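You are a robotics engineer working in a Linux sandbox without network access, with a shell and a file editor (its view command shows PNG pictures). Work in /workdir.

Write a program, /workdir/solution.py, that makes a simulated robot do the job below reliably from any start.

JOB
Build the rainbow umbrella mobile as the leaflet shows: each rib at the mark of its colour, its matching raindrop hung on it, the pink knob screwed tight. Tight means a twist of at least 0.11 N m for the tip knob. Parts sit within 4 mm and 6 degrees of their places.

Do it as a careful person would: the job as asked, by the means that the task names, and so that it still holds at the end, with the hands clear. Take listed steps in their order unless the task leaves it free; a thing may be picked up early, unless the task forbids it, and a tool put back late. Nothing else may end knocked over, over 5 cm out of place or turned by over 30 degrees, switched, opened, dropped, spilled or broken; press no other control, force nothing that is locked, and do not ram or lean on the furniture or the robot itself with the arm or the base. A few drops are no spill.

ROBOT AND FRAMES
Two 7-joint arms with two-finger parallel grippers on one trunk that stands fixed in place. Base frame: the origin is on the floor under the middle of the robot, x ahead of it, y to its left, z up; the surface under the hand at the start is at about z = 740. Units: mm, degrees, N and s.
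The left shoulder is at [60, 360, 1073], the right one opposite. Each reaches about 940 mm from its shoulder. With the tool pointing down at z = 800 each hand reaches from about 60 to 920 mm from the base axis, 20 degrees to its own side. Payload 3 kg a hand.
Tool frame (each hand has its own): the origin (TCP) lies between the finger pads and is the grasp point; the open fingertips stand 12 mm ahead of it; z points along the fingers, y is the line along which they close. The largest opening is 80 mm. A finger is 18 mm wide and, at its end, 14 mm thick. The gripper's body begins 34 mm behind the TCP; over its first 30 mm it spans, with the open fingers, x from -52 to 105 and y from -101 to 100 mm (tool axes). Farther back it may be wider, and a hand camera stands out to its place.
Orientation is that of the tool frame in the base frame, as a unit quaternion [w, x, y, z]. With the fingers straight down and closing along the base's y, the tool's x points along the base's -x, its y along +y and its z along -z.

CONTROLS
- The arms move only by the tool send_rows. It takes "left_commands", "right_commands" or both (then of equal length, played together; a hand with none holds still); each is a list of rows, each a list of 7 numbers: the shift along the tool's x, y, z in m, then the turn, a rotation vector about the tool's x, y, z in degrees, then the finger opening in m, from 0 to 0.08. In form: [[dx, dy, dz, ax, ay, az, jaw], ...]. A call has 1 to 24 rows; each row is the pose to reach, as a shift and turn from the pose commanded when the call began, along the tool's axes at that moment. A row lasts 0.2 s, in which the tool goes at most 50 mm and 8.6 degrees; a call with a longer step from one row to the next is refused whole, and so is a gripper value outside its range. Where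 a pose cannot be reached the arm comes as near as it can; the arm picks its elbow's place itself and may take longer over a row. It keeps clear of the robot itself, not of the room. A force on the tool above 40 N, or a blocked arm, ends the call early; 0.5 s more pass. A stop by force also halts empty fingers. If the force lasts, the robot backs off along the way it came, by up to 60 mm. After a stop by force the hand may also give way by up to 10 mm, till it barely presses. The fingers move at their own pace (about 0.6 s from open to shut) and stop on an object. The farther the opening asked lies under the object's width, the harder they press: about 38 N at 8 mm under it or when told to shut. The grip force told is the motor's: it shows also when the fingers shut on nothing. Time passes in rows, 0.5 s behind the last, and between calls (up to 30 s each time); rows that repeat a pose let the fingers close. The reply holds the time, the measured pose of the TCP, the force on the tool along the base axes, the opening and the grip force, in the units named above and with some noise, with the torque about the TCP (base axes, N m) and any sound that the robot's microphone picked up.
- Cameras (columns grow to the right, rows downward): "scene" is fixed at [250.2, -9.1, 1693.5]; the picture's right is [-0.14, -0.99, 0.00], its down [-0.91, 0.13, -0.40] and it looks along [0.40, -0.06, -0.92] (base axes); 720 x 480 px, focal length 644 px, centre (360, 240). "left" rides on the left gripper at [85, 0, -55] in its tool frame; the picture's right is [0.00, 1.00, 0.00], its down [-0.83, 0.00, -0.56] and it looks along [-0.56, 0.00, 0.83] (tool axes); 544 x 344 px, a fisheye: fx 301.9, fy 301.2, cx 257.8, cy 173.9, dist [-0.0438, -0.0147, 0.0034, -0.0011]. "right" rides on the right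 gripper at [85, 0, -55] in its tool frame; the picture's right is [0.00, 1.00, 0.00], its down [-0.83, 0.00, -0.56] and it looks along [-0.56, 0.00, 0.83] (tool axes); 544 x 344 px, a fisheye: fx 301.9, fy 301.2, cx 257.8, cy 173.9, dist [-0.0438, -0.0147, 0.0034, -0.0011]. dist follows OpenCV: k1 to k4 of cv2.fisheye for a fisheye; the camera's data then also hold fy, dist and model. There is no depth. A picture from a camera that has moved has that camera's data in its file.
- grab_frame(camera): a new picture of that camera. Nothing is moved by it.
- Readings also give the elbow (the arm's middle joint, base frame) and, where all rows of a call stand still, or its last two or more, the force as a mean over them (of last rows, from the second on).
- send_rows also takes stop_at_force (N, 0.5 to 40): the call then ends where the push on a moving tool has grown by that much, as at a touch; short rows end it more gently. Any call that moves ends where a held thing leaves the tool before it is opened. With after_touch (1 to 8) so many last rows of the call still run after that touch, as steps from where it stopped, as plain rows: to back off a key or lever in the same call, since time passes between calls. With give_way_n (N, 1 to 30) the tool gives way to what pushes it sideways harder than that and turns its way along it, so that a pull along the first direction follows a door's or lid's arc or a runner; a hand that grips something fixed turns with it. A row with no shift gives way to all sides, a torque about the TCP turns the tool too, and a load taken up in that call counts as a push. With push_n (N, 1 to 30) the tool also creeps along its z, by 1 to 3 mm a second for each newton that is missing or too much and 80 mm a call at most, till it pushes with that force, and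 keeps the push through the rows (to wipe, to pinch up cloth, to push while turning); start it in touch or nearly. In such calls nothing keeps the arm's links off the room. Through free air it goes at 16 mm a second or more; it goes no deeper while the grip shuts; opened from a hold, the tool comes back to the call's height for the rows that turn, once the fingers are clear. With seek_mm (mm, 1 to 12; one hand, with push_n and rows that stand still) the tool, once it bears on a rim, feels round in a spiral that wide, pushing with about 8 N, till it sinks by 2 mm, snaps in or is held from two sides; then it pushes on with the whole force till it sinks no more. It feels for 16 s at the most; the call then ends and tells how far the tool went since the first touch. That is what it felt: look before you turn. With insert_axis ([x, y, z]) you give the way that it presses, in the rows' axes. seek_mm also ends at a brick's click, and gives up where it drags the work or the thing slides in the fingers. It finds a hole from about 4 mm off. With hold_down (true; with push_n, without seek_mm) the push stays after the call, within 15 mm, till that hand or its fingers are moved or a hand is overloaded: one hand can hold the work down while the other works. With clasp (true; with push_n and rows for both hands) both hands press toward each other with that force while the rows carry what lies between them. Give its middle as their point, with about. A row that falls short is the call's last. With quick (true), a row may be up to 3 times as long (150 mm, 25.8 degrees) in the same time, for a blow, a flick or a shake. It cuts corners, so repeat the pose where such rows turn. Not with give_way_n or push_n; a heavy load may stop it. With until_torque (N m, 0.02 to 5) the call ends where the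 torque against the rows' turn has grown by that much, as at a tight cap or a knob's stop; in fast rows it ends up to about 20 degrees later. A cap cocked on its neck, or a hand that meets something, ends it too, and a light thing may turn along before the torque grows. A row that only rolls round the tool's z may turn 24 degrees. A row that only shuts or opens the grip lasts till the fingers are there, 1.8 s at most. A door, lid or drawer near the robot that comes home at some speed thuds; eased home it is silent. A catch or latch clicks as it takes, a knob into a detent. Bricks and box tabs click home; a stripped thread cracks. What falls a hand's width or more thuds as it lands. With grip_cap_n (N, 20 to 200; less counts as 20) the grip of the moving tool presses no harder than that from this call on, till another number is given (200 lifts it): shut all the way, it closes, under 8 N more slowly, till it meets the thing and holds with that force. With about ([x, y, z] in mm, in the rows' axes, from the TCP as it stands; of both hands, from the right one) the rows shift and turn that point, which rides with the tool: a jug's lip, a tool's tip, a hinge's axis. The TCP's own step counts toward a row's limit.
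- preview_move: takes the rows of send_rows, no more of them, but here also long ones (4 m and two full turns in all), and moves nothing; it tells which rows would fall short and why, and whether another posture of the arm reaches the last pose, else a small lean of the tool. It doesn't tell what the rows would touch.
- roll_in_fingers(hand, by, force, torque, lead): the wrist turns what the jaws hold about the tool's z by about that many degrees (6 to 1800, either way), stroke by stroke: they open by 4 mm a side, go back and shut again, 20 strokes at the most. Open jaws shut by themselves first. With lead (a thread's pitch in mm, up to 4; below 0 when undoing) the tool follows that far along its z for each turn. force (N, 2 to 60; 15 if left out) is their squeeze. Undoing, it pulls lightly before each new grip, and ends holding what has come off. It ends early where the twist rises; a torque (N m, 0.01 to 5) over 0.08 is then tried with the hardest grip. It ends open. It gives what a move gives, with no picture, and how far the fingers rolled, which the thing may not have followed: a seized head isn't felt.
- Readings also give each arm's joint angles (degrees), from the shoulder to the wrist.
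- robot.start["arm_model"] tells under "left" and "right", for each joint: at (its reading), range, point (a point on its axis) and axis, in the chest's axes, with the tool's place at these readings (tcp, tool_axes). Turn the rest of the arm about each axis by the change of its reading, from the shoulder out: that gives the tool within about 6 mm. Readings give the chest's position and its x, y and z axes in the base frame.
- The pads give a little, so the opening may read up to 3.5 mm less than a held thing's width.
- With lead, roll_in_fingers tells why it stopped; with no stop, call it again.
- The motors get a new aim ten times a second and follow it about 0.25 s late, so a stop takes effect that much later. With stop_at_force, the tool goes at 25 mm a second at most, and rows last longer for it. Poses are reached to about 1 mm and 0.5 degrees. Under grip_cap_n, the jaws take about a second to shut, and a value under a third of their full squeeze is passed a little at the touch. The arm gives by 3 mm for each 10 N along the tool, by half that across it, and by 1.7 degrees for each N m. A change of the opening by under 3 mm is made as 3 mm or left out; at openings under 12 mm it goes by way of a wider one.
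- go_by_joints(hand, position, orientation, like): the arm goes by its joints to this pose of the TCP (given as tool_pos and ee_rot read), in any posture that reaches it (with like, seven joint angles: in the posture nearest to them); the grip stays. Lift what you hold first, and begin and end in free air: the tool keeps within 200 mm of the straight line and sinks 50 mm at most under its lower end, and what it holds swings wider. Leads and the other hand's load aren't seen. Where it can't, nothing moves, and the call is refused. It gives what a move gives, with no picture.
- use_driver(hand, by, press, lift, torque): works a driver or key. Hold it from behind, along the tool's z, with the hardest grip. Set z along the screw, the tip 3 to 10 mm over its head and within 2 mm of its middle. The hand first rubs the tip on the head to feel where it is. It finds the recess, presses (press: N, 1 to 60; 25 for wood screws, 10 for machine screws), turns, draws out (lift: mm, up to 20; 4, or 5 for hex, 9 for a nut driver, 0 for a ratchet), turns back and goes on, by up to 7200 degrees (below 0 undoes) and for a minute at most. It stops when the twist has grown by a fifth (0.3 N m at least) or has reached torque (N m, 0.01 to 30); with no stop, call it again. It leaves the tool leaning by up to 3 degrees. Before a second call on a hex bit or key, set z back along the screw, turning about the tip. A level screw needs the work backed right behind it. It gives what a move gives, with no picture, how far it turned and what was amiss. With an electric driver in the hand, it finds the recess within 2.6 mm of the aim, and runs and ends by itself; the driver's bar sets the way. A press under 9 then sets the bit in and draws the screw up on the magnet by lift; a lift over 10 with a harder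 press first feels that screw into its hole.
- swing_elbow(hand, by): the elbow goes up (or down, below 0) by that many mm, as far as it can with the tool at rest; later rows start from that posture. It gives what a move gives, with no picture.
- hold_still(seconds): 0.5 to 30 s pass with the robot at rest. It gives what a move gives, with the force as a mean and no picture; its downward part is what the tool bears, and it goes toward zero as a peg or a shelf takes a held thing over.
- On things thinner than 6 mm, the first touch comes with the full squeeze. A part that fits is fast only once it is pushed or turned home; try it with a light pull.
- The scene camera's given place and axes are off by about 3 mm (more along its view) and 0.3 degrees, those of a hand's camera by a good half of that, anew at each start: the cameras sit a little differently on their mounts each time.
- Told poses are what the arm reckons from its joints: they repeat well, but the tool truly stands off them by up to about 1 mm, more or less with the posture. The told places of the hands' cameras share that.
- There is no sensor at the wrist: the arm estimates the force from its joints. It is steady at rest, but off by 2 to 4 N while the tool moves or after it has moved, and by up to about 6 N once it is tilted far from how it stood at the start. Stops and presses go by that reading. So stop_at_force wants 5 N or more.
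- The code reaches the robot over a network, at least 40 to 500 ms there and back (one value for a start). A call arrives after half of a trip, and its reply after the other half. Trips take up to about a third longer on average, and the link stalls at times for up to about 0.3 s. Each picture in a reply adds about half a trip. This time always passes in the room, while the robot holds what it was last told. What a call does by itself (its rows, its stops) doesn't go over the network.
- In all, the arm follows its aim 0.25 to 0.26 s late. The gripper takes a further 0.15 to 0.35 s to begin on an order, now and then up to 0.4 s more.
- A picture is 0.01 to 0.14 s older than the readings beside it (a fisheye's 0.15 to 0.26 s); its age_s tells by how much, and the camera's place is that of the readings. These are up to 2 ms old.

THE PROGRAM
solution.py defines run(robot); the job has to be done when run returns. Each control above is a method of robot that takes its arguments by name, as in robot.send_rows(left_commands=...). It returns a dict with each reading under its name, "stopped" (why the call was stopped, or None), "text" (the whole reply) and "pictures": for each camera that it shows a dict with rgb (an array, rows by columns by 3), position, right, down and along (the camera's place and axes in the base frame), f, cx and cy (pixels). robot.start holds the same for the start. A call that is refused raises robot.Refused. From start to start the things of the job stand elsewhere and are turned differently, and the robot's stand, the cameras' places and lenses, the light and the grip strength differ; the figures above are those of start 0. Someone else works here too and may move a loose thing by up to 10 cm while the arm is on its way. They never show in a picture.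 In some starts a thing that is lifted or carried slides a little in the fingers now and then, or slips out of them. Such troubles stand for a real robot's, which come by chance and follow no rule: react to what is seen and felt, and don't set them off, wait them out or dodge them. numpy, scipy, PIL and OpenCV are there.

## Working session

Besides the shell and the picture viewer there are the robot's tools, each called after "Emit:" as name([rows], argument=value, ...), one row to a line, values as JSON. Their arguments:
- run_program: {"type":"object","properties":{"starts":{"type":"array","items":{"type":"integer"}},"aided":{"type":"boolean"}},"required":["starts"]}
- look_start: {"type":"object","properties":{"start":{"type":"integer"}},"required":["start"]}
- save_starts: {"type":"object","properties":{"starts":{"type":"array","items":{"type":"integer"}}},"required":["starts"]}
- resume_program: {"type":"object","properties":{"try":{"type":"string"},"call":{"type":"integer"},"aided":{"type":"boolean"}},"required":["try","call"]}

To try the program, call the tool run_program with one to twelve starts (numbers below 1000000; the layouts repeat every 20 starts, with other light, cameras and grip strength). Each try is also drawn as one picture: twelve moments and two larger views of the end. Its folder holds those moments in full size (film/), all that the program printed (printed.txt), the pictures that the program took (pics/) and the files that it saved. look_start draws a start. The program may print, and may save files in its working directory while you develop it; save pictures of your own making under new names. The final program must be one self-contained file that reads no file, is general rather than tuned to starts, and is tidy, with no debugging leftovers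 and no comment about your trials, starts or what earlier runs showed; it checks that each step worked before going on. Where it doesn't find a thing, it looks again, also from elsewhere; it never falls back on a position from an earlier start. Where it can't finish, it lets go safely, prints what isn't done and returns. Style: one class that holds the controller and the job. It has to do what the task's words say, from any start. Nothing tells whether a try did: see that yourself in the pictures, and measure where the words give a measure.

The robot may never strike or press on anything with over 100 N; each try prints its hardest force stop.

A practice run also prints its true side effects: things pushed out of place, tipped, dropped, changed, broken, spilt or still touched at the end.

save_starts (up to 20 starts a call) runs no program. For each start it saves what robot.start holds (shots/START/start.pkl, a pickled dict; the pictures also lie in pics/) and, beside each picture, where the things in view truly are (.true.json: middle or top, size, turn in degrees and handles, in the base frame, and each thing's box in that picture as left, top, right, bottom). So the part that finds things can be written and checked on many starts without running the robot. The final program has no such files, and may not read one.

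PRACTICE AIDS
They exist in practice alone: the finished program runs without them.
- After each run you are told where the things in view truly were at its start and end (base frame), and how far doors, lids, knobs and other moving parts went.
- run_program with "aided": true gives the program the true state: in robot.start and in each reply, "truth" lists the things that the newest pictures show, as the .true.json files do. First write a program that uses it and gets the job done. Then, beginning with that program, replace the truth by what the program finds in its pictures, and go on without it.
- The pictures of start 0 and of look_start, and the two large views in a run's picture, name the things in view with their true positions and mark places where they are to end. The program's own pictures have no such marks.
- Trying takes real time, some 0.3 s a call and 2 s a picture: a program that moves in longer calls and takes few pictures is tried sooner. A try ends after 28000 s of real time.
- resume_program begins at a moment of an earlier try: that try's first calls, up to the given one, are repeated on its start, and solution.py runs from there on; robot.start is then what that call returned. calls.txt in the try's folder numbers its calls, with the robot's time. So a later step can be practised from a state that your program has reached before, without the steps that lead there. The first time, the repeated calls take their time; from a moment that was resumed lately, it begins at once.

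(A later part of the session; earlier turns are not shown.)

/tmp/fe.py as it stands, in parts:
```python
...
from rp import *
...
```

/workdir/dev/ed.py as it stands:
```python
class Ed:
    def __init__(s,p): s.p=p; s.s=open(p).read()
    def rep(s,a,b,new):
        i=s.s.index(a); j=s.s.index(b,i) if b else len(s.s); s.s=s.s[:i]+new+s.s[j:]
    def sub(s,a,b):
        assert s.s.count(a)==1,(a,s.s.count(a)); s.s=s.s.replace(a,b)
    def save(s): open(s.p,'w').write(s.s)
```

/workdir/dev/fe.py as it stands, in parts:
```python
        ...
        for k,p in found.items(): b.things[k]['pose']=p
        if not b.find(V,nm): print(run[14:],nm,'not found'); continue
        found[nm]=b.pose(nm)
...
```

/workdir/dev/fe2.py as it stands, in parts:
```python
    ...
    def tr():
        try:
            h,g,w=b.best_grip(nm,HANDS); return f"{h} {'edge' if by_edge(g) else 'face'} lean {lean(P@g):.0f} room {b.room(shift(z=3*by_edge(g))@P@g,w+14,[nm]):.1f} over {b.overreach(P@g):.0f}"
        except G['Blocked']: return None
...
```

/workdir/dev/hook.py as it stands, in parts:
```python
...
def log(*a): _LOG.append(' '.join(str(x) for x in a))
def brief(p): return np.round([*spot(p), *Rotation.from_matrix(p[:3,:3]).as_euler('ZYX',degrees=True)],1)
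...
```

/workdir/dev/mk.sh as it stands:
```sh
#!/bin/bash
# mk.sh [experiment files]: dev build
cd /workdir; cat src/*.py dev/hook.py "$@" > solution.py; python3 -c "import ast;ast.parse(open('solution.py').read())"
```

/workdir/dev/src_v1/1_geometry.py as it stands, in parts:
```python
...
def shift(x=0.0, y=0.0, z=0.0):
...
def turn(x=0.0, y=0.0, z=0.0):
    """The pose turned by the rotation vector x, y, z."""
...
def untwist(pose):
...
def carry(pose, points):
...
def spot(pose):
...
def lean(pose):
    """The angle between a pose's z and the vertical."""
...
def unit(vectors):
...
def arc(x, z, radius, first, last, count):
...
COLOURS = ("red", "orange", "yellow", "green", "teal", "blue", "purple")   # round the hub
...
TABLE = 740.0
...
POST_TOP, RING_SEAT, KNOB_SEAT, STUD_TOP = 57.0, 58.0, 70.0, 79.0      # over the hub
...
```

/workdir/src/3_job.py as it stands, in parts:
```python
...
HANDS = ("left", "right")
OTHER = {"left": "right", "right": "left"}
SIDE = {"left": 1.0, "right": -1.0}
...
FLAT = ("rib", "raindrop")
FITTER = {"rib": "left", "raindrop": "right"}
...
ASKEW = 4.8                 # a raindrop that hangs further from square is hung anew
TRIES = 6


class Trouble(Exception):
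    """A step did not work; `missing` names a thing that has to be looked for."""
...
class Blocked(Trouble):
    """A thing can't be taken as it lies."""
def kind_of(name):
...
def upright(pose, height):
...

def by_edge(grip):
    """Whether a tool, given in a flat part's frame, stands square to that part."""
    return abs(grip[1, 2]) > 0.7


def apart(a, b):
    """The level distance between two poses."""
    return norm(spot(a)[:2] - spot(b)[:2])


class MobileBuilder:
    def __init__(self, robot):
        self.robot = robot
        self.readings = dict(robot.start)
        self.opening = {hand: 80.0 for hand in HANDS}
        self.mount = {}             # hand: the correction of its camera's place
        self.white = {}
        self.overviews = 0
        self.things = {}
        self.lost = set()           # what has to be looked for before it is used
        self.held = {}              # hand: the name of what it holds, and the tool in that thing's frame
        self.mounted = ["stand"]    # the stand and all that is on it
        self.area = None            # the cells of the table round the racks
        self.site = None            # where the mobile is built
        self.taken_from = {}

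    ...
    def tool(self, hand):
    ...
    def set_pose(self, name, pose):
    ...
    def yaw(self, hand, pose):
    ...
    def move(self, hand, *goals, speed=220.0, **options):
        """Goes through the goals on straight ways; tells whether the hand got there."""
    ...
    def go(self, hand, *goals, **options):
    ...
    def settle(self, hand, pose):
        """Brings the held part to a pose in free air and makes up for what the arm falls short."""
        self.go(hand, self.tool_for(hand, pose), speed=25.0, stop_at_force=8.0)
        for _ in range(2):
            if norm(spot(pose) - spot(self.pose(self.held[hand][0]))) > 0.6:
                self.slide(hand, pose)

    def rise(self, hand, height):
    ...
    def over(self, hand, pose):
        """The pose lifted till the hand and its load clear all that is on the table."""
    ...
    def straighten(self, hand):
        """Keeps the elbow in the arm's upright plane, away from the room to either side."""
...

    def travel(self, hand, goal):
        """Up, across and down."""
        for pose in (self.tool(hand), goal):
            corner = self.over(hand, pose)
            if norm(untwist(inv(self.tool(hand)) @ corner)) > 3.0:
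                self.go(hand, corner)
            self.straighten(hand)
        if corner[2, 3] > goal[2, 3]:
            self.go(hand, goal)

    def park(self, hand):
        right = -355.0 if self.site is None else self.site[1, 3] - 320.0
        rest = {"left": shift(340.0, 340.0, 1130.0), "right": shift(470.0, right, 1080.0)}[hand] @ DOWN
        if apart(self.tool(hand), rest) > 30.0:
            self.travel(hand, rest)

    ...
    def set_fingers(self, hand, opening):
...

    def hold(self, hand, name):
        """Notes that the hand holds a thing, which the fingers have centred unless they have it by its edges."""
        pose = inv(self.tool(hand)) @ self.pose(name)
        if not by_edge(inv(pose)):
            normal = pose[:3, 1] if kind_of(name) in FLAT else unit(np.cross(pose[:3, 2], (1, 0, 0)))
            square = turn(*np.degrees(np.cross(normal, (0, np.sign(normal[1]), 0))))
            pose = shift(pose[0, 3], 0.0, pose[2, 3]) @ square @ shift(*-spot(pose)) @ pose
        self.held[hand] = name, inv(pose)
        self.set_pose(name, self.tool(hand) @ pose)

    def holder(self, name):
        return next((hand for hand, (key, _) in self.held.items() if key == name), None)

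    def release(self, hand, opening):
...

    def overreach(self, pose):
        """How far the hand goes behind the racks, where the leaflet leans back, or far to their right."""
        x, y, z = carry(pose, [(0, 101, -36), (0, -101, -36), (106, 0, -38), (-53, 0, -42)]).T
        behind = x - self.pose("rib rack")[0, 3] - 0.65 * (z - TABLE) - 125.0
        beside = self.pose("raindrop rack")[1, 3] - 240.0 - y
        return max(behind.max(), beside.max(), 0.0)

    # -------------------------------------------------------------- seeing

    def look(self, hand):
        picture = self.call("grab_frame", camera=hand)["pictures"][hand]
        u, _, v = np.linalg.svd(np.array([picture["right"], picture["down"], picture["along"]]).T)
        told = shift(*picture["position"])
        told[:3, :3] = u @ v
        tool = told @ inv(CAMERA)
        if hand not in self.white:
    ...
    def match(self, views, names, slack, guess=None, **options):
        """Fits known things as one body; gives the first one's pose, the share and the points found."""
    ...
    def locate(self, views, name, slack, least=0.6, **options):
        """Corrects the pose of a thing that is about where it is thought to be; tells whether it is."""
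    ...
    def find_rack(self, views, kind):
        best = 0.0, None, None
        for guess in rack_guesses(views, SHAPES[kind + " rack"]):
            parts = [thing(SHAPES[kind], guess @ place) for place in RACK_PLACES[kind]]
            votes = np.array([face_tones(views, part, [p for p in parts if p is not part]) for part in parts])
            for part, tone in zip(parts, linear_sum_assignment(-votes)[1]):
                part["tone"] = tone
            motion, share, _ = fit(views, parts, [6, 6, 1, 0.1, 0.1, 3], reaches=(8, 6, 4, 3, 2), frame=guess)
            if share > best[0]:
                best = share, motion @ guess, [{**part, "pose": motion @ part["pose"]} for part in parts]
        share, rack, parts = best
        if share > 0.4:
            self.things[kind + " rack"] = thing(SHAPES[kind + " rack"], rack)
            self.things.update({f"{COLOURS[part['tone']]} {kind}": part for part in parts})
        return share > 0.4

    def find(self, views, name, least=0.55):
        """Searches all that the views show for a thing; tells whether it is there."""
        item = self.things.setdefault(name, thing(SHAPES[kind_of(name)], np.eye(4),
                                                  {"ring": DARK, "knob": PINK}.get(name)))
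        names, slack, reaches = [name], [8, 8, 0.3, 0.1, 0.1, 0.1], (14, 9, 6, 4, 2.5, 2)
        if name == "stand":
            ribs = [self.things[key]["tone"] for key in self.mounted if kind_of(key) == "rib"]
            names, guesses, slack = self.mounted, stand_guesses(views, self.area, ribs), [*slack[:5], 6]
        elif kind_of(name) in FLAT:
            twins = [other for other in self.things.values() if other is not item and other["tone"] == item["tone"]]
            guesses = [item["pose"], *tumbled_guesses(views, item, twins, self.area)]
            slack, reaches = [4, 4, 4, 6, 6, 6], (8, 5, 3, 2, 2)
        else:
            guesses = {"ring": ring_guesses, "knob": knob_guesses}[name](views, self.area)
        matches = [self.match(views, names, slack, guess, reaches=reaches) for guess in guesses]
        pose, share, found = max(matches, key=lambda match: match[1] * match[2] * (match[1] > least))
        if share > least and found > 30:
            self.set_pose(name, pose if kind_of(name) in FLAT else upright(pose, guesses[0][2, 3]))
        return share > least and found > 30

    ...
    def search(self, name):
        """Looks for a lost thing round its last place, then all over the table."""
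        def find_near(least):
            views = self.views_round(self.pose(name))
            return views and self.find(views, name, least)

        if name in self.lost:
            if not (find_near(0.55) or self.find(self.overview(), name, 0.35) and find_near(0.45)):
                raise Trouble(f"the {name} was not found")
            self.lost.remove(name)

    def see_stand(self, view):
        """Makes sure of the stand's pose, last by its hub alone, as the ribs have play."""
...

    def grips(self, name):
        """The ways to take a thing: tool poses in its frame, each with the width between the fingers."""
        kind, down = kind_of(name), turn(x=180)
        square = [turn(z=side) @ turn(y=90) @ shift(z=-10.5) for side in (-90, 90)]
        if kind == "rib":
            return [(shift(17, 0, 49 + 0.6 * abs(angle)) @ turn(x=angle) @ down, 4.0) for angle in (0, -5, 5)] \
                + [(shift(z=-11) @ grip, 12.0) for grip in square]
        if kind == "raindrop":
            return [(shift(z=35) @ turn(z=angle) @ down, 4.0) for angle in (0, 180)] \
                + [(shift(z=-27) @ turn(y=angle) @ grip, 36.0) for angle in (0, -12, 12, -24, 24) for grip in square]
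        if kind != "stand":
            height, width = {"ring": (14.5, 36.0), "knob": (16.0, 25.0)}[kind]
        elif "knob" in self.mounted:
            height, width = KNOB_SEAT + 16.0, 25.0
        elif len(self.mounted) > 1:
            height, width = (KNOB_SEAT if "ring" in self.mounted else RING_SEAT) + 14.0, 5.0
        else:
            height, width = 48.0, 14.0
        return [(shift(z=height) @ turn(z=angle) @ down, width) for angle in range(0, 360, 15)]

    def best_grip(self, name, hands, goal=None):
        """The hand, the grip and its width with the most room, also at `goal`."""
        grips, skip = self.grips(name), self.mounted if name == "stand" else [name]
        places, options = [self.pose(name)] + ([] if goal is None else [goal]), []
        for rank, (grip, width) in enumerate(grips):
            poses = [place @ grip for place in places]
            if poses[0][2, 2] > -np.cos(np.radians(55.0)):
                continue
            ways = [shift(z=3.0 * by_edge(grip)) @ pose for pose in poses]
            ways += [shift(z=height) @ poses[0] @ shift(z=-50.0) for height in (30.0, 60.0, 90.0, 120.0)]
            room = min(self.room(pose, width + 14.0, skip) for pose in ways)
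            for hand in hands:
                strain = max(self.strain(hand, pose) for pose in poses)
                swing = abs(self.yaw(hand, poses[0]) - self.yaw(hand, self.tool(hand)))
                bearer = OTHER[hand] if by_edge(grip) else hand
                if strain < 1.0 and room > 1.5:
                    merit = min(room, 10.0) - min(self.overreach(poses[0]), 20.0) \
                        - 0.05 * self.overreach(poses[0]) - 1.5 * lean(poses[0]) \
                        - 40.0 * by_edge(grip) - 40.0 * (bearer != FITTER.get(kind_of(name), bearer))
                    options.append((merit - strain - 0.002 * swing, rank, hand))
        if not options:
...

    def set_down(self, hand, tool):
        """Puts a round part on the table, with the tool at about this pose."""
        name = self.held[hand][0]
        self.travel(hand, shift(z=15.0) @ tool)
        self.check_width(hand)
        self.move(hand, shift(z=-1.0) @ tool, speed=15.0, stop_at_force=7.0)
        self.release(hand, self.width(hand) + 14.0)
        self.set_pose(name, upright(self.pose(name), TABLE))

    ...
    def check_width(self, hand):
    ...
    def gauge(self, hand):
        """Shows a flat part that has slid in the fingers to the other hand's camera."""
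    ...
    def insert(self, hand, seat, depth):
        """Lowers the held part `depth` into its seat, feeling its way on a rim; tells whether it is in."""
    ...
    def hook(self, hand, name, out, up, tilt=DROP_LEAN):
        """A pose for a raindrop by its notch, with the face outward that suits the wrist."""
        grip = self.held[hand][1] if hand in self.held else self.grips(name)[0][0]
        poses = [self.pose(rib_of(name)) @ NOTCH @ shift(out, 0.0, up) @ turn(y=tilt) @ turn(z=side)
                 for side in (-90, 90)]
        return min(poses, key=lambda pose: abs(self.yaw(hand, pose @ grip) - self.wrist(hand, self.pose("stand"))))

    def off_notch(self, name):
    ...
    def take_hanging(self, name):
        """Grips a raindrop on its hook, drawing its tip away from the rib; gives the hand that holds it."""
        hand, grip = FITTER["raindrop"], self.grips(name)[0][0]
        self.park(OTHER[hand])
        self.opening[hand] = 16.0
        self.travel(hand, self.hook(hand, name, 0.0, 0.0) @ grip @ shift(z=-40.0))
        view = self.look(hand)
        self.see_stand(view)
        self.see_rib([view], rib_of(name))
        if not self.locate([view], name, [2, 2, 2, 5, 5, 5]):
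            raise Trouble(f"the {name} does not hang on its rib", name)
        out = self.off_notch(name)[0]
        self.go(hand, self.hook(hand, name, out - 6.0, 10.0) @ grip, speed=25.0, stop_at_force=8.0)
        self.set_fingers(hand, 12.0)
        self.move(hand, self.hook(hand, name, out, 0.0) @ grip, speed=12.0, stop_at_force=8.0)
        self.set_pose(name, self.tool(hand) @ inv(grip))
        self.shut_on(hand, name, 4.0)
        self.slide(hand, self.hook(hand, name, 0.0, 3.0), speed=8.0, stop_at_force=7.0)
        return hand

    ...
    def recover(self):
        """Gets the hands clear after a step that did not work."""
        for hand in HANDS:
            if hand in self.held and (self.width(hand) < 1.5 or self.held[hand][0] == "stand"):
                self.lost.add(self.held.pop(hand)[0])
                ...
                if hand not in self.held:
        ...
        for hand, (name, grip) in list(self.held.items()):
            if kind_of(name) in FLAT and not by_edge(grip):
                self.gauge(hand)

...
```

```bash
cd /workdir; cat > /tmp/e2.py <<'E'
import sys; sys.path.insert(0,'dev')
from ed import Ed
e=Ed('src/3_job.py')
e.sub('''def apart(a, b):''','''def awkward(grip):
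    """Whether a part can't be fitted as it is held."""
    return grip[2, 2] > -0.3


def face_grip(x, z, angle, camera=0):
    return shift(x, 0, z) @ turn(y=angle) @ turn(z=camera) @ turn(x=180), 4.0


def edge_grips(z, width, angles):
    return [(shift(z=z) @ turn(y=angle) @ turn(z=side) @ turn(y=90) @ shift(z=-10.5), width)
            for angle in angles for side in (-90, 90)]


def round_grips(height, width):
    return [(shift(z=height) @ turn(z=angle) @ turn(x=180), width) for angle in range(0, 360, 15)]


# Tool poses in a part's frame, each with the width between the fingers.
GRIPS = {
    "rib": [(shift(17, 0, 49 + 0.6 * abs(angle)) @ turn(x=180 + angle), 4.0) for angle in (0, -5, 5)],
    "raindrop": [face_grip(0, 35, 0, camera) for camera in (0, 180)],
    "ring": round_grips(14.5, 36.0),
    "knob": round_grips(16.0, 25.0),
}
SPARE_GRIPS = {
    "rib": [face_grip(x, z, angle) for x, z in ((17, 49), (38, 43)) for angle in (-20, 0, 20)]
    + [face_grip(x, z, angle, 180) for x, z, angle in ((-10, 12, -90), (-10, 8, -120), (-2, -9, -150))]
    + edge_grips(-13, 12.0, [0]),
    "raindrop": [face_grip(0, 33, angle, camera) for angle in (-22, 22) for camera in (0, 180)]
    + [face_grip(*arc(0, -27, 16, 90 - angle, 0, 1)[0], angle, 180 * (angle < 0))
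       for angle in (-150, -120, -90, 90, 120, 150)]
    + edge_grips(-27, 36.0, (0, -12, 12, -24, 24)),
}


def apart(a, b):''')
e.sub('''        self.lost = set() ''','''        self.racked = set()         # the flat parts that stand untouched in their racks
        self.lost = set() ''')
e.sub('''            self.things.update({f"{COLOURS[part['tone']]} {kind}": part for part in parts})
''','''            for part in parts:
                self.things[f"{COLOURS[part['tone']]} {kind}"] = part
                self.racked.add(f"{COLOURS[part['tone']]} {kind}")
''')
e.rep('''    def hold(self, hand, name):''','''    def holder(''','''    def hold(self, hand, name):
        """Notes that the hand holds a thing, which the fingers have centred between them."""
        pose = inv(self.tool(hand)) @ self.pose(name)
        if not by_edge(inv(pose)):
            normal = pose[:3, 1] if kind_of(name) in FLAT else unit(np.cross(pose[:3, 2], (1, 0, 0)))
            square = turn(*np.degrees(np.cross(normal, (0, np.sign(normal[1]), 0))))
            pose = shift(pose[0, 3], 0.0, pose[2, 3]) @ square @ shift(*-spot(pose)) @ pose
        self.held[hand] = name, inv(pose)
        self.set_pose(name, self.tool(hand) @ pose)

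''')
e.rep('''    def travel(self, hand, goal):''','''    def park(''','''    def travel(self, hand, goal, **descent):
        """Up, across and down."""
        for pose in (self.tool(hand), goal):
            corner = self.over(hand, pose)
            if norm(untwist(inv(self.tool(hand)) @ corner)) > 3.0:
                self.go(hand, corner)
            self.straighten(hand)
        if corner[2, 3] > goal[2, 3]:
            self.go(hand, goal, **descent)

''')
e.rep('''    def overreach(self, pose):''','''    # -------------------------------------------------------------- seeing''','''    def overreach(self, pose):
        """How far the hand goes behind the racks, where the leaflet leans back, or far to their sides."""
        x, y, z = carry(pose, [(0, 101, -36), (0, -101, -36), (106, 0, -38), (-53, 0, -42)]).T
        behind = x - self.pose("rib rack")[0, 3] - 0.65 * (z - TABLE) - 125.0
        right = self.pose("raindrop rack")[1, 3] - 240.0 - y
        left = np.minimum(y - self.pose("rib rack")[1, 3] - 155.0, TABLE + 140.0 - z)
        return max(behind.max(), right.max(), 4.0 * left.max(), 0.0)

''')
e.sub('''            self.set_pose(name, pose if kind_of(name) in FLAT else upright(pose, guesses[0][2, 3]))
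''','''            self.set_pose(name, resting(item, pose) if kind_of(name) in FLAT else upright(pose, guesses[0][2, 3]))
''')
e.sub('''def by_edge(grip):''','''def resting(item, pose):
    """The pose of a flat part made level where it nearly is, and lifted out of the table."""
    middle, normal = carry(pose, item["shape"]["skin"].mean(0)), pose[:3, 1] * np.sign(pose[2, 1])
    if normal[2] > np.cos(np.radians(8.0)):
        pose = shift(*middle) @ turn(*np.degrees(np.cross(normal, (0, 0, 1)))) @ shift(*-middle) @ pose
    return shift(z=max(TABLE - carry(pose, item["shape"]["skin"])[:, 2].min(), 0.0)) @ pose


def by_edge(grip):''')
e.sub('''        if name in self.lost:
            if not''','''        if name in self.lost:
            self.racked.discard(name)
            if not''')
e.rep('''    def grips(self, name):''','''    def set_down(''','''    def grips(self, name):
        if name != "stand":
            return GRIPS[kind_of(name)] + SPARE_GRIPS.get(kind_of(name), []) * (name not in self.racked)
        if "knob" in self.mounted:
            return round_grips(KNOB_SEAT + 16.0, 25.0)
        if len(self.mounted) > 1:
            return round_grips((KNOB_SEAT if "ring" in self.mounted else RING_SEAT) + 14.0, 5.0)
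        return round_grips(48.0, 14.0)

    def best_grip(self, name, hands, goal=None):
        """The hand, the grip and its width with the most room, also at `goal`."""
        grips, skip = self.grips(name), self.mounted if name == "stand" else [name]
        places, options = [self.pose(name)] + ([] if goal is None else [goal]), []
        for rank, (grip, width) in enumerate(grips):
            poses = [place @ grip for place in places]
            if poses[0][2, 2] > -np.cos(np.radians(55.0)) or self.overreach(poses[0]) > 100.0:
                continue
            ways = [shift(z=4.0 * by_edge(grip)) @ pose for pose in poses]
            ways += [shift(z=height) @ poses[0] @ shift(z=-50.0) for height in (30.0, 60.0, 90.0, 120.0)]
            room = min(self.room(pose, width + 14.0, skip) for pose in ways)
            merit = min(room, 10.0) - min(self.overreach(poses[0]), 20.0) - 0.05 * self.overreach(poses[0]) \\
                - 1.5 * lean(poses[0]) - (70.0 if awkward(grip) else 1.5 * lean(grip) * (lean(grip) > 10.0))
            for hand in hands:
                strain = max(self.strain(hand, pose) for pose in poses)
                swing = abs(self.yaw(hand, poses[0]) - self.yaw(hand, self.tool(hand)))
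                fitter = OTHER[hand] if awkward(grip) else hand
                if strain < 1.0 and room > 1.5:
                    options.append((merit - strain - 0.002 * swing
                                    - 40.0 * (fitter != FITTER.get(kind_of(name), fitter)), rank, hand))
        if not options:
            raise Blocked(f"there is no way to take the {name}", name)
        _, rank, hand = max(options)
        return hand, *grips[rank]

    def see_before_grip(self, view, name):
        """Finds a thing from close by; tells whether it is where it was thought to be."""
        before, seen = self.pose(name), True
        if name == "stand":
            self.see_stand(view)
        elif name in ("ring", "knob"):
            seen = self.locate([view], name, [3, 3, 0.3, 0.1, 0.1, 0.1]) or self.find([view], name)
        elif name in self.racked:
            row = [name] + sorted(key for key in self.racked - {name} if kind_of(key) == kind_of(name))
            pose, share, _ = self.match([view], row, [2, 2, 1, 0.1, 0.1, 0.5])
            seen = self.locate([view], name, [0.5, 0.5, 0.3, 1, 1, 1], guess=pose if share > 0.5 else None,
                               reaches=(3, 2, 2))
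        else:
            seen = self.locate([view], name, [0.7, 0.7, 0.7, 0.5, 0.5, 0.5], 0.45, reaches=(10, 6, 4, 2, 2))
        if not seen:
            raise Trouble(f"the {name} is not to be seen", name)
        return apart(before, self.pose(name)) < 8.0

    def shut_on(self, hand, name, width):
        self.set_fingers(hand, 0.0)
        if abs(self.width(hand) - width) > 2.5 + 0.03 * width:
            raise Trouble(f"the {name} is not between the fingers", name)
        self.hold(hand, name)

    def take(self, name, hands, goal):
        """Looks at a thing from close by and grips it; gives the hand."""
        astray = kind_of(name) in FLAT and name not in self.racked
        for _ in range(3):
            hand, grip, width = self.best_grip(name, hands, goal)
            self.park(OTHER[hand])
            self.opening[hand] = width + 14.0
            self.travel(hand, self.pose(name) @ grip @ shift(z=-50.0), **(GENTLY if astray else {}))
            if self.see_before_grip(self.look(hand), name):
                break
        else:
            raise Trouble(f"the {name} does not stay put")
        if by_edge(grip):
            self.move(hand, self.pose(name) @ grip @ shift(z=-8.0), **GENTLY)
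            self.move(hand, self.pose(name) @ grip @ shift(z=4.0), speed=8.0, stop_at_force=7.0)
            self.set_pose(name, self.tool(hand) @ inv(grip))
        elif not self.move(hand, self.pose(name) @ grip, **GENTLY):
            raise Trouble(f"the fingers met something at the {name}", name)
        self.shut_on(hand, name, width)
        self.taken_from[name] = self.tool(hand)
        if kind_of(name) in FLAT:
            self.racked.discard(name)
            self.rise(hand, 25.0)
            if astray and not awkward(grip):
                self.gauge(hand)
        return hand

    def hand_over(self, hand):
        """Passes an awkwardly held part to the other hand, both leaning alike; gives that hand."""
        (name, own), other = self.held[hand], OTHER[hand]
        pose, axis = shift(*spot(self.site)[:2], 1040.0), own[:3, 2]
        pose[:3, :3] = Rotation.align_vectors([(0, -SIDE[hand], 0), (0, 0, -1)],
                                              unit(np.array([axis + (0, 0, 1), axis - (0, 0, 1)])))[0].as_matrix()
        self.travel(hand, pose @ shift(*-spot(own)) @ own)
        self.check_width(hand)
        grip = min((grip for grip, _ in GRIPS[kind_of(name)]),
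                   key=lambda grip: lean(grip) + self.strain(other, self.pose(name) @ grip))
        self.opening[other] = 26.0
        self.travel(other, self.pose(name) @ grip @ shift(z=-50.0))
        if not self.locate([self.look(other)], name, [2, 2, 2, 3, 3, 3], 0.4, reaches=(20, 12, 8, 5, 3, 2)):
            raise Trouble(f"the {name} is not to be made out in the fingers")
        self.hold(hand, name)
        self.go(other, self.pose(name) @ grip, **GENTLY)
        self.shut_on(other, name, 4.0)
        self.release(hand, self.width(hand) + 14.0)
        self.rise(hand, 60.0)
        self.gauge(other)
        return other

    def pick(self, name, hands=HANDS, goal=None):
        """Gets a thing into a hand, held as it is needed; gives that hand."""
        self.search(name)
        hand = self.holder(name) or self.take(name, hands, goal)
        self.park(OTHER[hand])
        return self.hand_over(hand) if awkward(self.held[hand][1]) else hand

''')
e.sub("TRIES = 6\n",'''GENTLY = {"speed": 25.0, "stop_at_force": 8.0}
TRIES = 6
''')
e.s=e.s.replace("speed=25.0, stop_at_force=8.0","**GENTLY")
e.sub("if kind_of(name) in FLAT and not by_edge(grip):","if kind_of(name) in FLAT and not awkward(grip):")
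e.sub("else self.grips(name)[0][0]",'else GRIPS["raindrop"][0][0]')
e.sub('FITTER["raindrop"], self.grips(name)[0][0]','FITTER["raindrop"], GRIPS["raindrop"][0][0]')
e.save()
e=Ed('dev/fe.py'); e.sub("        if not b.find(V,nm)","        b.racked={k for k in b.things if kind_of(k) in ('rib','raindrop') and k not in found and k!=nm}\n        if not b.find(V,nm)"); e.save()
e=Ed('dev/fe2.py'); e.sub("""{'edge' if by_edge(g) else 'face'}""","""{'edge' if by_edge(g) else 'face'} {np.degrees(np.arccos(-g[2,2])):.0f}"""); e.save()
E
python3 /tmp/e2.py && dev/mk.sh && python3 dev/fe.py '018*' /tmp/fallen.pkl && python3 dev/fe2.py /tmp/fallen.pkl
```

```text
7 teal rib not found
0 teal rib z 70 up -0.88 normal 0.34 right face 150 lean 22 room 8.8 over 0
0 orange rib z 16 up 1.00 normal 0.01 left face 5 lean 5 room 2.5 over 0
0 red raindrop z 47 up 0.67 normal 0.74 BLOCKED; stuck []; later right face 0 lean 48 room 24.2 over 0
0 blue raindrop z 45 up 1.00 normal 0.00 right face 0 lean 0 room 26.5 over 0
0 green raindrop z 19 up 0.00 normal 1.00 BLOCKED; stuck []; later left edge 90 lean 0 room 2.9 over 0
11 purple rib z 16 up 1.00 normal 0.01 left face 0 lean 1 room 3.6 over 0
11 red rib z 2 up -0.00 normal 1.00 BLOCKED; stuck []; later None
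11 yellow rib z 14 up 0.95 normal 0.31 BLOCKED; stuck ['red rib', 'teal rib']; later left face 5 lean 14 room 4.4 over 0
11 purple raindrop z 11 up -0.25 normal 0.97 left edge 90 lean 15 room 1.5 over 0
11 green raindrop z 46 up 1.00 normal 0.01 right face 0 lean 5 room 27.5 over 0
11 red raindrop z 20 up 0.00 normal 1.00 BLOCKED; stuck []; later right edge 90 lean 0 room 2.0 over 0
2 yellow rib z 30 up -0.26 normal 0.92 left edge 90 lean 23 room 2.1 over 0
2 blue rib z 27 up 0.72 normal 0.68 BLOCKED; stuck ['green rib']; later left face 5 lean 39 room 4.9 over 0
2 red rib z 15 up 1.00 normal 0.01 left face 0 lean 1 room 19.4 over 0
2 green raindrop z 41 up 0.74 normal 0.01 right face 22 lean 20 room 32.3 over 0
2 yellow raindrop z 2 up 0.00 normal 1.00 left edge 90 lean 0 room 7.0 over 0
2 teal raindrop z 40 up 0.69 normal 0.02 right face 22 lean 24 room 29.8 over 0
3 green rib z 2 up 0.00 normal 1.00 BLOCKED; stuck []; later None
3 purple rib z 14 up 0.94 normal 0.32 BLOCKED; stuck ['green rib']; later left face 5 lean 16 room 24.4 over 0
3 orange rib z 28 up -0.01 normal 0.96 left edge 90 lean 17 room 4.9 over 0
3 teal raindrop z 45 up 1.00 normal 0.01 right face 0 lean 1 room 28.5 over 0
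3 blue raindrop z 43 up 0.59 normal 0.80 BLOCKED; stuck []; later None
3 yellow raindrop z 11 up -0.27 normal 0.96 left edge 90 lean 16 room 5.9 over 0
4 orange rib z 2 up 0.00 normal 1.00 BLOCKED; stuck []; later None
4 teal rib z 17 up 1.00 normal 0.01 left face 0 lean 1 room 3.9 over 0
4 green rib z 19 up -0.00 normal 1.00 BLOCKED; stuck ['orange rib']; later right edge 90 lean 0 room 2.9 over 0
4 yellow raindrop z 2 up 0.00 normal 1.00 left edge 90 lean 0 room 7.6 over 0
4 red raindrop z 47 up 1.00 normal 0.00 right face 0 lean 0 room 29.1 over 0
4 teal raindrop z 62 up 1.00 normal 0.00 BLOCKED; stuck []; later None
7 red rib z 31 up 0.95 normal 0.00 left face 0 lean 18 room 16.4 over 0
7 blue rib z 17 up 1.00 normal 0.00 left face 0 lean 0 room 3.8 over 0
7 orange raindrop z 21 up -0.00 normal 1.00 BLOCKED; stuck []; later right edge 90 lean 0 room 6.5 over 0
7 green raindrop z 48 up 1.00 normal 0.00 right face 0 lean 3 room 29.5 over 0
7 yellow raindrop z 58 up 0.87 normal 0.49 right face 0 lean 29 room 2.4 over 0
```

```bash
cd /workdir; grep -l "left the tool" runs/*/log.txt; for f in $(grep -l "left the tool" runs/*/log.txt); do echo $f; grep -B5 "STOP.*left the tool" $f | grep '^#' | cut -c1-170 | head -12; done
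```

```text
runs/015_start211/log.txt
runs/015_start212/log.txt
runs/016_start318/log.txt
runs/015_start211/log.txt
#157 send l 13 {'stop_at_force': 8.0} p [669.5 160.6 805.4] F [-0.7  0.3 -0.7] M 0.12 w 18.7 t 316.4 
#158 send l 2  p [669.5 160.6 805.5] F [-1.   0.3 -0.7] M 0.12 w 3.7 t 317.8 
#159 send l 4  p [669.2 160.  830.7] F [-0.2 -0.4 -2.5] M -0.08 w 3.7 t 319.3 
#160 send l 7  p [ 668.7  159.6 1015. ] F [-0.5 -0.3 -1.8] M 0.01 w 0.0 t 321.5 STOP stopped in row 7 (left hand): the held thing left the tool; the commanded pose is now
runs/015_start212/log.txt
#232 picture right
#233 send r 12 {'stop_at_force': 8.0} p [ 650.1 -337.5  821.6] F [ 0.8 -0.8 -1. ] M 0.03 w 17.9 t 638.0 
#234 send r 2  p [ 650.1 -337.5  821.6] F [ 0.8 -0.8 -0.9] M 0.04 w 3.8 t 639.5 
#235 send r 4  p [ 650.3 -337.2  846.1] F [ 0.4 -0.7 -1.2] M -0.12 w 0.0 t 641.0 STOP stopped in row 4 (right hand): the held thing left the tool; the commanded pose is n
runs/016_start318/log.txt
#163 picture left
#164 send l 13 {'stop_at_force': 8.0} p [530.3 161.3 806.3] F [ 0.4  0.  -1.4] M 0.16 w 18.6 t 322.2 
#165 send l 2  p [530.3 161.2 806.4] F [ 0.4 -0.1 -1.3] M 0.17 w 3.7 t 323.6 
#166 send l 4  p [530.  160.9 830.8] F [-0.5 -0.4 -1.5] M 0.05 w 0.0 t 324.8 STOP stopped in row 4 (left hand): the held thing left the tool; the commanded pose is now th
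```

```bash
cd /workdir; cat > dev/x9.py <<'E'

# deliberate slip-outs in the ordinary job
_take0 = MobileBuilder.take
P_SLIP = {'rib': 0.3, 'raindrop': 0.3}
def _take(self, name, hands, goal):
    if not hasattr(self, 'rng'): self.rng = np.random.default_rng(int(abs(self.robot.start['left_tool_pos'][0]) * 10)); self.tried = set()
    hand = _take0(self, name, hands, goal)
    log('TOOK', name, hand, brief(self.held[hand][1]), 'awkward' if awkward(self.held[hand][1]) else '')
    if name not in self.tried and self.rng.random() < P_SLIP.get(kind_of(name), 0.0):
        self.tried.add(name)
        self.go(hand, shift(*self.rng.normal(size=2) * 1.5, self.rng.uniform(0, 130)) @ self.tool(hand))
        log('DROP', name, brief(self.pose(name)))
        self.set_fingers(hand, 12.0 + self.width(hand)); self.set_fingers(hand, 0.0)
        self.check_width(hand)
    self.tried.add(name)
    return hand
MobileBuilder.take = _take
_srch0 = MobileBuilder.search
def _srch(self, name):
    was = name in self.lost; _srch0(self, name)
    if was: log('FOUND', name, brief(self.pose(name)))
MobileBuilder.search = _srch
E
cat >> dev/hook.py <<'E'
_ask0 = MobileBuilder.askew
def _ask(self, name): r = _ask0(self, name); log('ASKEW', name, round(r, 1), self.off_notch(name)); return r
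MobileBuilder.askew = _ask
E
dev/mk.sh dev/x9.py
```

```text
(no output)
```

Emit:
run_program(starts=[0,2,3,4], aided=true)

```text
start 0: the program ran to its end; ended at 557 s after 266 calls; force stops 0; side effects: none; picture: runs/019_start0/film.png
truly, at the start (base frame, mm): mobile stand middle [576.0, -27.0, 824.0], turned 145.0 degrees; umbrella rib middle [495.0, 183.0, 779.0], turned 90.0 degrees; raindrop pendant middle [600.0, -287.0, 784.0], turned -90.0 degrees; umbrella rib middle [600.0, 183.0, 779.0], turned 90.0 degrees; raindrop pendant middle [664.0, -287.0, 784.0], turned -90.0 degrees; umbrella rib middle [705.0, 183.0, 779.0], turned 90.0 degrees; raindrop pendant middle [504.0, -223.0, 784.0], turned -90.0 degrees; umbrella rib middle [565.0, 183.0, 779.0], turned 90.0 degrees; raindrop pendant middle [568.0, -223.0, 784.0], turned -90.0 degrees; umbrella rib middle [670.0, 183.0, 779.0], turned 90.0 degrees; raindrop pendant middle [632.0, -223.0, 784.0], turned -90.0 degrees; umbrella rib middle [530.0, 183.0, 779.0], turned 90.0 degrees; raindrop pendant middle [696.0, -223.0, 784.0], turned -90.0 degrees; umbrella rib middle [635.0, 183.0, 779.0], turned 90.0 degrees; raindrop pendant middle [536.0, -287.0, 784.0], turned -90.0 degrees; crown ring middle [430.0, -223.0, 746.0], turned -35.0 degrees
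truly, at the end (base frame, mm): mobile stand middle [549.0, -36.0, 824.0], turned 122.0 degrees; umbrella rib middle [517.0, -90.0, 849.0], turned -122.0 degrees; raindrop pendant middle [600.0, -287.0, 784.0], turned -90.0 degrees; umbrella rib middle [570.0, -95.0, 849.0], turned -70.0 degrees; raindrop pendant middle [664.0, -287.0, 784.0], turned -90.0 degrees; umbrella rib middle [609.0, -57.0, 849.0], turned -19.0 degrees; raindrop pendant middle [504.0, -223.0, 784.0], turned -90.0 degrees; umbrella rib middle [602.0, -3.0, 849.0], turned 32.0 degrees; raindrop pendant middle [568.0, -223.0, 784.0], turned -90.0 degrees; umbrella rib middle [556.0, 26.0, 849.0], turned 84.0 degrees; raindrop pendant middle [632.0, -223.0, 784.0], turned -90.0 degrees; umbrella rib middle [531.0, 342.0, 764.0], turned 89.0 degrees; raindrop pendant middle [696.0, -223.0, 784.0], turned -90.0 degrees; umbrella rib middle [487.0, -44.0, 849.0], turned -173.0 degrees; raindrop pendant middle [536.0, -287.0, 784.0], turned -90.0 degrees; crown ring middle [430.0, -223.0, 746.0], turned -35.0 degrees
teal rib: the teal rib has slipped out
blue rib: the blue rib has slipped out
blue rib: there is no way to take the blue rib
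purple rib: the purple rib has slipped out
blue rib: there is no way to take the blue rib

start 2: the program ran to its end; ended at 1450 s after 616 calls; force stops 0; side effects: none; picture: runs/019_start2/film.png
truly, at the start (base frame, mm): mobile stand middle [694.0, -203.0, 824.0], turned -7.0 degrees; umbrella rib middle [545.0, 83.0, 779.0], turned 90.0 degrees; raindrop pendant middle [650.0, -387.0, 784.0], turned -90.0 degrees; umbrella rib middle [650.0, 83.0, 779.0], turned 90.0 degrees; raindrop pendant middle [714.0, -387.0, 784.0], turned -90.0 degrees; umbrella rib middle [755.0, 83.0, 779.0], turned 90.0 degrees; raindrop pendant middle [554.0, -323.0, 784.0], turned -90.0 degrees; umbrella rib middle [615.0, 83.0, 779.0], turned 90.0 degrees; raindrop pendant middle [618.0, -323.0, 784.0], turned -90.0 degrees; umbrella rib middle [720.0, 83.0, 779.0], turned 90.0 degrees; raindrop pendant middle [682.0, -323.0, 784.0], turned -90.0 degrees; umbrella rib middle [580.0, 83.0, 779.0], turned 90.0 degrees; raindrop pendant middle [746.0, -323.0, 784.0], turned -90.0 degrees; umbrella rib middle [685.0, 83.0, 779.0], turned 90.0 degrees; raindrop pendant middle [586.0, -387.0, 784.0], turned -90.0 degrees; crown ring middle [623.0, -30.0, 746.0], turned -62.0 degrees
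truly, at the end (base frame, mm): mobile stand middle [594.0, -146.0, 824.0], turned 22.0 degrees; umbrella rib middle [548.0, -105.0, 850.0], turned 138.0 degrees; raindrop pendant middle [517.0, -77.0, 821.0], turned 47.0 degrees; umbrella rib middle [533.0, -156.0, 850.0], turned -171.0 degrees; raindrop pendant middle [491.0, -162.0, 821.0], turned -80.0 degrees; umbrella rib middle [564.0, -201.0, 850.0], turned -119.0 degrees; raindrop pendant middle [544.0, -237.0, 821.0], turned -29.0 degrees; umbrella rib middle [617.0, -204.0, 850.0], turned -68.0 degrees; raindrop pendant middle [632.0, -241.0, 821.0], turned 23.0 degrees; umbrella rib middle [654.0, -163.0, 850.0], turned -15.0 degrees; raindrop pendant middle [694.0, -175.0, 821.0], turned 73.0 degrees; umbrella rib middle [645.0, -111.0, 850.0], turned 35.0 degrees; raindrop pendant middle [679.0, -87.0, 821.0], turned -55.0 degrees; umbrella rib middle [598.0, -85.0, 849.0], turned 86.0 degrees; raindrop pendant middle [601.0, -43.0, 821.0], turned 176.0 degrees; crown ring middle [594.0, -147.0, 892.0], turned -38.0 degrees
teal rib: the teal rib has slipped out
blue rib: the blue rib has slipped out
yellow raindrop: the yellow raindrop hangs askew
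teal raindrop: the teal raindrop has slipped out
purple raindrop: the purple raindrop has slipped out

start 3: the program ran to its end; ended at 1160 s after 483 calls; force stops 0; side effects: none; picture: runs/019_start3/film.png
truly, at the start (base frame, mm): mobile stand middle [729.0, -33.0, 824.0], turned 63.0 degrees; umbrella rib middle [545.0, 183.0, 779.0], turned 90.0 degrees; raindrop pendant middle [650.0, -287.0, 784.0], turned -90.0 degrees; umbrella rib middle [650.0, 183.0, 779.0], turned 90.0 degrees; raindrop pendant middle [714.0, -287.0, 784.0], turned -90.0 degrees; umbrella rib middle [755.0, 183.0, 779.0], turned 90.0 degrees; raindrop pendant middle [554.0, -223.0, 784.0], turned -90.0 degrees; umbrella rib middle [615.0, 183.0, 779.0], turned 90.0 degrees; raindrop pendant middle [618.0, -223.0, 784.0], turned -90.0 degrees; umbrella rib middle [720.0, 183.0, 779.0], turned 90.0 degrees; raindrop pendant middle [682.0, -223.0, 784.0], turned -90.0 degrees; umbrella rib middle [580.0, 183.0, 779.0], turned 90.0 degrees; raindrop pendant middle [746.0, -223.0, 784.0], turned -90.0 degrees; umbrella rib middle [685.0, 183.0, 779.0], turned 90.0 degrees; raindrop pendant middle [586.0, -287.0, 784.0], turned -90.0 degrees; crown ring middle [520.0, 54.0, 746.0], turned -22.0 degrees
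truly, at the end (base frame, mm): mobile stand middle [566.0, -41.0, 824.0], turned 112.0 degrees; umbrella rib middle [525.0, -87.0, 850.0], turned -131.0 degrees; raindrop pendant middle [497.0, -119.0, 821.0], turned -41.0 degrees; umbrella rib middle [575.0, -102.0, 850.0], turned -81.0 degrees; raindrop pendant middle [582.0, -143.0, 821.0], turned -172.0 degrees; umbrella rib middle [620.0, -71.0, 850.0], turned -30.0 degrees; raindrop pendant middle [479.0, -229.0, 742.0], turned -84.0 degrees; umbrella rib middle [623.0, -18.0, 850.0], turned 22.0 degrees; raindrop pendant middle [662.0, -2.0, 821.0], turned -67.0 degrees; umbrella rib middle [584.0, 19.0, 850.0], turned 73.0 degrees; raindrop pendant middle [596.0, 59.0, 821.0], turned -17.0 degrees; umbrella rib middle [530.0, 10.0, 849.0], turned 125.0 degrees; raindrop pendant middle [506.0, 45.0, 821.0], turned -144.0 degrees; umbrella rib middle [504.0, -36.0, 849.0], turned 176.0 degrees; raindrop pendant middle [462.0, -33.0, 821.0], turned -92.0 degrees; crown ring middle [566.0, -41.0, 892.0], turned 48.0 degrees
yellow raindrop: the yellow raindrop has slipped out
yellow raindrop: the left hand did not get where it should
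yellow raindrop: the left hand did not get where it should
yellow raindrop: the left hand did not get where it should
yellow raindrop: the left hand did not get where it should
yellow raindrop: the left hand did not get where it should
yellow raindrop: the left hand did not get where it should
yellow raindrop: the left hand did not get where it should
yellow raindrop: the left hand did not get where it should
yellow raindrop: the left hand did not get where it should
yellow raindrop: the left hand did not get where it should
yellow raindrop: the left hand did not get where it should
teal raindrop: the teal raindrop has slipped out
yellow raindrop: the left hand did not get where it should
yellow raindrop: the left hand did not get where it should
yellow raindrop: the left hand did not get where it should
yellow raindrop: the left hand did not get where it should
yellow raindrop: the left hand did not get where it should
yellow raindrop: the left hand did not get where it should
yellow raindrop: the right hand did not get where it should
yellow raindrop: the left hand did not get where it should
yellow raindrop: the left hand did not get where it should
yellow raindrop: the left hand did not get where it should
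yellow raindrop: the left hand did not get where it should
yellow raindrop: the left hand did not get where it should
yellow raindrop: the left hand did not get where it should
yellow raindrop: the left hand did not get where it should
yellow raindrop: the left hand did not get where it should
yellow raindrop: the left hand did not get where it should
yellow raindrop: the left hand did not get where it should
yellow raindrop: the left hand did not get where it should

start 4: the program ran to its end; ended at 357 s after 192 calls; force stops 0; side effects: none; picture: runs/019_start4/film.png
truly, at the start (base frame, mm): mobile stand middle [531.0, -134.0, 824.0], turned -175.0 degrees; umbrella rib middle [445.0, 133.0, 779.0], turned 90.0 degrees; raindrop pendant middle [550.0, -337.0, 784.0], turned -90.0 degrees; umbrella rib middle [550.0, 133.0, 779.0], turned 90.0 degrees; raindrop pendant middle [614.0, -337.0, 784.0], turned -90.0 degrees; umbrella rib middle [655.0, 133.0, 779.0], turned 90.0 degrees; raindrop pendant middle [454.0, -273.0, 784.0], turned -90.0 degrees; umbrella rib middle [515.0, 133.0, 779.0], turned 90.0 degrees; raindrop pendant middle [518.0, -273.0, 784.0], turned -90.0 degrees; umbrella rib middle [620.0, 133.0, 779.0], turned 90.0 degrees; raindrop pendant middle [582.0, -273.0, 784.0], turned -90.0 degrees; umbrella rib middle [480.0, 133.0, 779.0], turned 90.0 degrees; raindrop pendant middle [646.0, -273.0, 784.0], turned -90.0 degrees; umbrella rib middle [585.0, 133.0, 779.0], turned 90.0 degrees; raindrop pendant middle [486.0, -337.0, 784.0], turned -90.0 degrees; crown ring middle [412.0, 1.0, 746.0], turned -65.0 degrees
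truly, at the end (base frame, mm): mobile stand middle [500.0, -87.0, 824.0], turned 168.0 degrees; umbrella rib middle [515.0, -147.0, 849.0], turned -77.0 degrees; raindrop pendant middle [550.0, -337.0, 784.0], turned -90.0 degrees; umbrella rib middle [557.0, -113.0, 849.0], turned -25.0 degrees; raindrop pendant middle [614.0, -337.0, 784.0], turned -90.0 degrees; umbrella rib middle [557.0, -59.0, 849.0], turned 26.0 degrees; raindrop pendant middle [454.0, -273.0, 784.0], turned -90.0 degrees; umbrella rib middle [514.0, -25.0, 849.0], turned 78.0 degrees; raindrop pendant middle [518.0, -273.0, 784.0], turned -90.0 degrees; umbrella rib middle [461.0, -38.0, 849.0], turned 129.0 degrees; raindrop pendant middle [582.0, -273.0, 784.0], turned -90.0 degrees; umbrella rib middle [438.0, -88.0, 849.0], turned -179.0 degrees; raindrop pendant middle [646.0, -273.0, 784.0], turned -90.0 degrees; umbrella rib middle [559.0, 268.0, 742.0], turned 49.0 degrees; raindrop pendant middle [486.0, -337.0, 784.0], turned -90.0 degrees; crown ring middle [611.0, -429.0, 746.0], turned -65.0 degrees
purple rib: the purple rib has slipped out
purple rib: there is no way to take the purple rib
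```

```bash
cd /workdir; for r in 0 2 3 4; do echo "--- $r"; grep -hE '^(DROP|FOUND|ASKEW|Traceback)|awkward' runs/019_start$r/log.txt | cut -c1-150; done; awk '/===== hang_raindrop yellow/,/===== hang_raindrop green/' runs/019_start3/log.txt | grep -v '^   fit' | sed -n '18,60p' | cut -c1-260
```

```text
--- 0
DROP teal rib [670.2 140.3 841.6  90.2  -0.    0.3]
FOUND teal rib [670.7 222.4 772.4  91.9  20.6  -0. ]
DROP blue rib [529.6 146.4 888.3  89.7   0.    0.3]
FOUND blue rib [530.3 296.3 767.8  89.4  17.6  -0. ]
DROP purple rib [634.5 141.4 832.1  89.7  -0.    0.3]
FOUND purple rib [635.3 188.1 771.   90.1  17.5  -0.1]
FOUND blue rib [530.4 296.7 767.9  89.6  17.6   0.1]
--- 2
DROP teal rib [721.6  44.1 791.   89.8  -0.1   0.7]
FOUND teal rib [719.8  74.1 770.4  89.6  11.5  -0.5]
DROP blue rib [578.2  46.6 860.1  89.8   0.1   0.3]
FOUND blue rib [596.8 131.  765.4 109.   14.6  96.1]
TOOK blue rib right [   0.8   10.   -13.3 -160.4   89.8  -70.7] awkward
ASKEW red raindrop 2.3 [ 0.29 -0.07 -0.38]
ASKEW orange raindrop 2.9 [-0.85 -0.44  0.29]
ASKEW yellow raindrop 6.3 [-0.42 -0.31 -0.66]
ASKEW yellow raindrop 3.0 [ 0.57 -0.04 -0.67]
ASKEW green raindrop 2.3 [ 1.59 -0.28 -0.42]
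DROP teal raindrop [ 682.3 -325.4  887.4  -89.8   -0.1    0.1]
FOUND teal raindrop [ 682.3 -324.5  786.7   91.2   -0.3    0.5]
ASKEW teal raindrop 3.1 [-1.04  0.86 -0.98]
ASKEW blue raindrop 2.2 [ 2.49 -0.08 -0.92]
DROP purple raindrop [ 586.4 -388.6  914.7  -89.3    0.    -0. ]
FOUND purple raindrop [ 595.7 -429.   755.   -12.9    8.6  111.9]
TOOK purple raindrop right [   0.1   10.7  -27.1 -179.8   65.9  -89.7] awkward
ASKEW purple raindrop 2.5 [ 1.71  0.33 -2.66]
--- 3
ASKEW red raindrop 2.2 [-0.8   0.43 -0.21]
ASKEW orange raindrop 1.2 [ 0.66  0.06 -0.95]
DROP yellow raindrop [ 554.9 -222.4  887.1  -90.8   -0.2   -0.1]
FOUND yellow raindrop [ 476.7 -229.1  742.   -84.    -0.    90. ]
ASKEW green raindrop 1.8 [ 1.84  0.17 -0.64]
DROP teal raindrop [ 682.8 -221.   889.1  -90.3   -0.     0.3]
FOUND teal raindrop [ 661.7 -220.4  792.6  -89.     0.2   29.5]
ASKEW teal raindrop 1.4 [ 0.37 -0.09 -0.85]
ASKEW blue raindrop 2.7 [-0.93  0.36 -0.45]
ASKEW purple raindrop 1.9 [-0.13 -0.13 -0.65]
--- 4
DROP purple rib [586.8  92.5 882.4  90.2   0.1   0. ]
FOUND purple rib [549.6 223.2 742.   49.1  -0.  -90. ]
#315 send r 3  p [ 554.7 -221.8  960.6] F [ 0.7 -2.4 -2.5] M 0.03 w 8.1 t 819.3 
#316 send r 19  p [ 528.3 -192.4  965.2] F [ 0.9 -1.8 -1. ] M -0.18 w 80.0 t 823.9 
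#317 picture right
#318 send r 12  p [ 521.  -243.8  964.6] F [-0.3 -0.6 -0.4] M -0.05 w 80.0 t 827.4 
#319 picture right
#320 send r 12  p [ 570.1 -259.1  964.6] F [ 0.1 -2.4 -0.1] M 0.1 w 80.0 t 831.0 
#321 picture right
#322 send r 12  p [ 594.5 -213.7  965.3] F [ 0.4 -2.2 -0.9] M 0.07 w 80.0 t 834.5 
#323 picture right
FOUND yellow raindrop [ 476.7 -229.1  742.   -84.    -0.    90. ]
#324 send r 13  p [ 529.9 -288.7 1024.9] F [-0.5  0.5 -0.8] M -0.02 w 80.0 t 841.3 
#325 send r 13  p [ 470.3 -357.1 1080.5] F [ 1.8 -1.5 -1.8] M 0.04 w 80.0 t 844.6 
#326 send l 21  p [ 500.1 -213.8  963.7] F [ 0.8 -0.5  0.4] M -0.07 w 49.7 t 849.4 
PRINT yellow raindrop: the left hand did not get where it should
#327 send l 3  p [ 500.1 -213.7  963.9] F [ 0.3 -0.3  0.3] M -0.09 w 49.7 t 850.4 
PRINT yellow raindrop: the left hand did not get where it should
#328 send l 3  p [ 500.1 -213.7  963.8] F [ 0.4 -0.3  0.3] M -0.1 w 49.7 t 851.5 
PRINT yellow raindrop: the left hand did not get where it should
#329 send l 3  p [ 500.1 -213.7  963.8] F [ 0.3 -0.3  0.4] M -0.09 w 49.7 t 852.5 
PRINT yellow raindrop: the left hand did not get where it should
#330 send l 3  p [ 500.  -213.7  963.8] F [ 0.3 -0.3  0.4] M -0.1 w 49.7 t 853.6 
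PRINT yellow raindrop: the left hand did not get where it should
===== hang_raindrop green raindrop
===== hang_raindrop yellow raindrop
#352 send r 4  p [675.8   9.8 959.2] F [ 1.9 -0.1 -1.7] M -0.07 w 21.9 t 896.0 
#353 send r 18  p [ 468.2 -356.4 1078.4] F [ 1.3 -1.8 -0.5] M -0.15 w 21.9 t 900.4 
#354 send l 21  p [ 501.2 -213.9  963.6] F [-0.9  1.1 -0.5] M 0.04 w 49.7 t 905.1 
PRINT yellow raindrop: the left hand did not get where it should
#355 send l 3  p [ 501.3 -213.6  963.7] F [-1.   1.2 -0.6] M 0.04 w 49.7 t 906.2 
PRINT yellow raindrop: the left hand did not get where it should
#356 send l 3  p [ 501.3 -213.6  963.7] F [-1.   1.1 -0.6] M 0.04 w 49.7 t 907.3 
PRINT yellow raindrop: the left hand did not get where it should
#357 send l 3  p [ 501.4 -213.6  963.7] F [-1.   1.1 -0.6] M 0.04 w 49.7 t 908.3 
PRINT yellow raindrop: the left hand did not get where it should
#358 send l 3  p [ 501.3 -213.6  963.7] F [-1.   1.2 -0.6] M 0.04 w 49.7 t 909.4 
PRINT yellow raindrop: the left hand did not get where it should
#359 send l 3  p [ 501.3 -213.6  963.7] F [-1.   1.1 -0.6] M 0.04 w 49.7 t 910.4 
PRINT yellow raindrop: the left hand did not get where it should
===== hang_raindrop teal raindrop
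#360 send l 20  p [ 339.7  339.9 1130.4] F [ 0.6 -0.3  0.4] M 0.02 w 49.7 t 915.2 
#361 send r 14  p [ 681.8 -223.4  959.7] F [-0.1 -2.7 -0.8] M -0.01 w 17.7 t 918.8 
#362 send r 5  p [ 681.1 -222.7  871.3] F [ 1.9 -1.9  0.3] M 0.04 w 17.7 t 920.5 
#363 picture right
```

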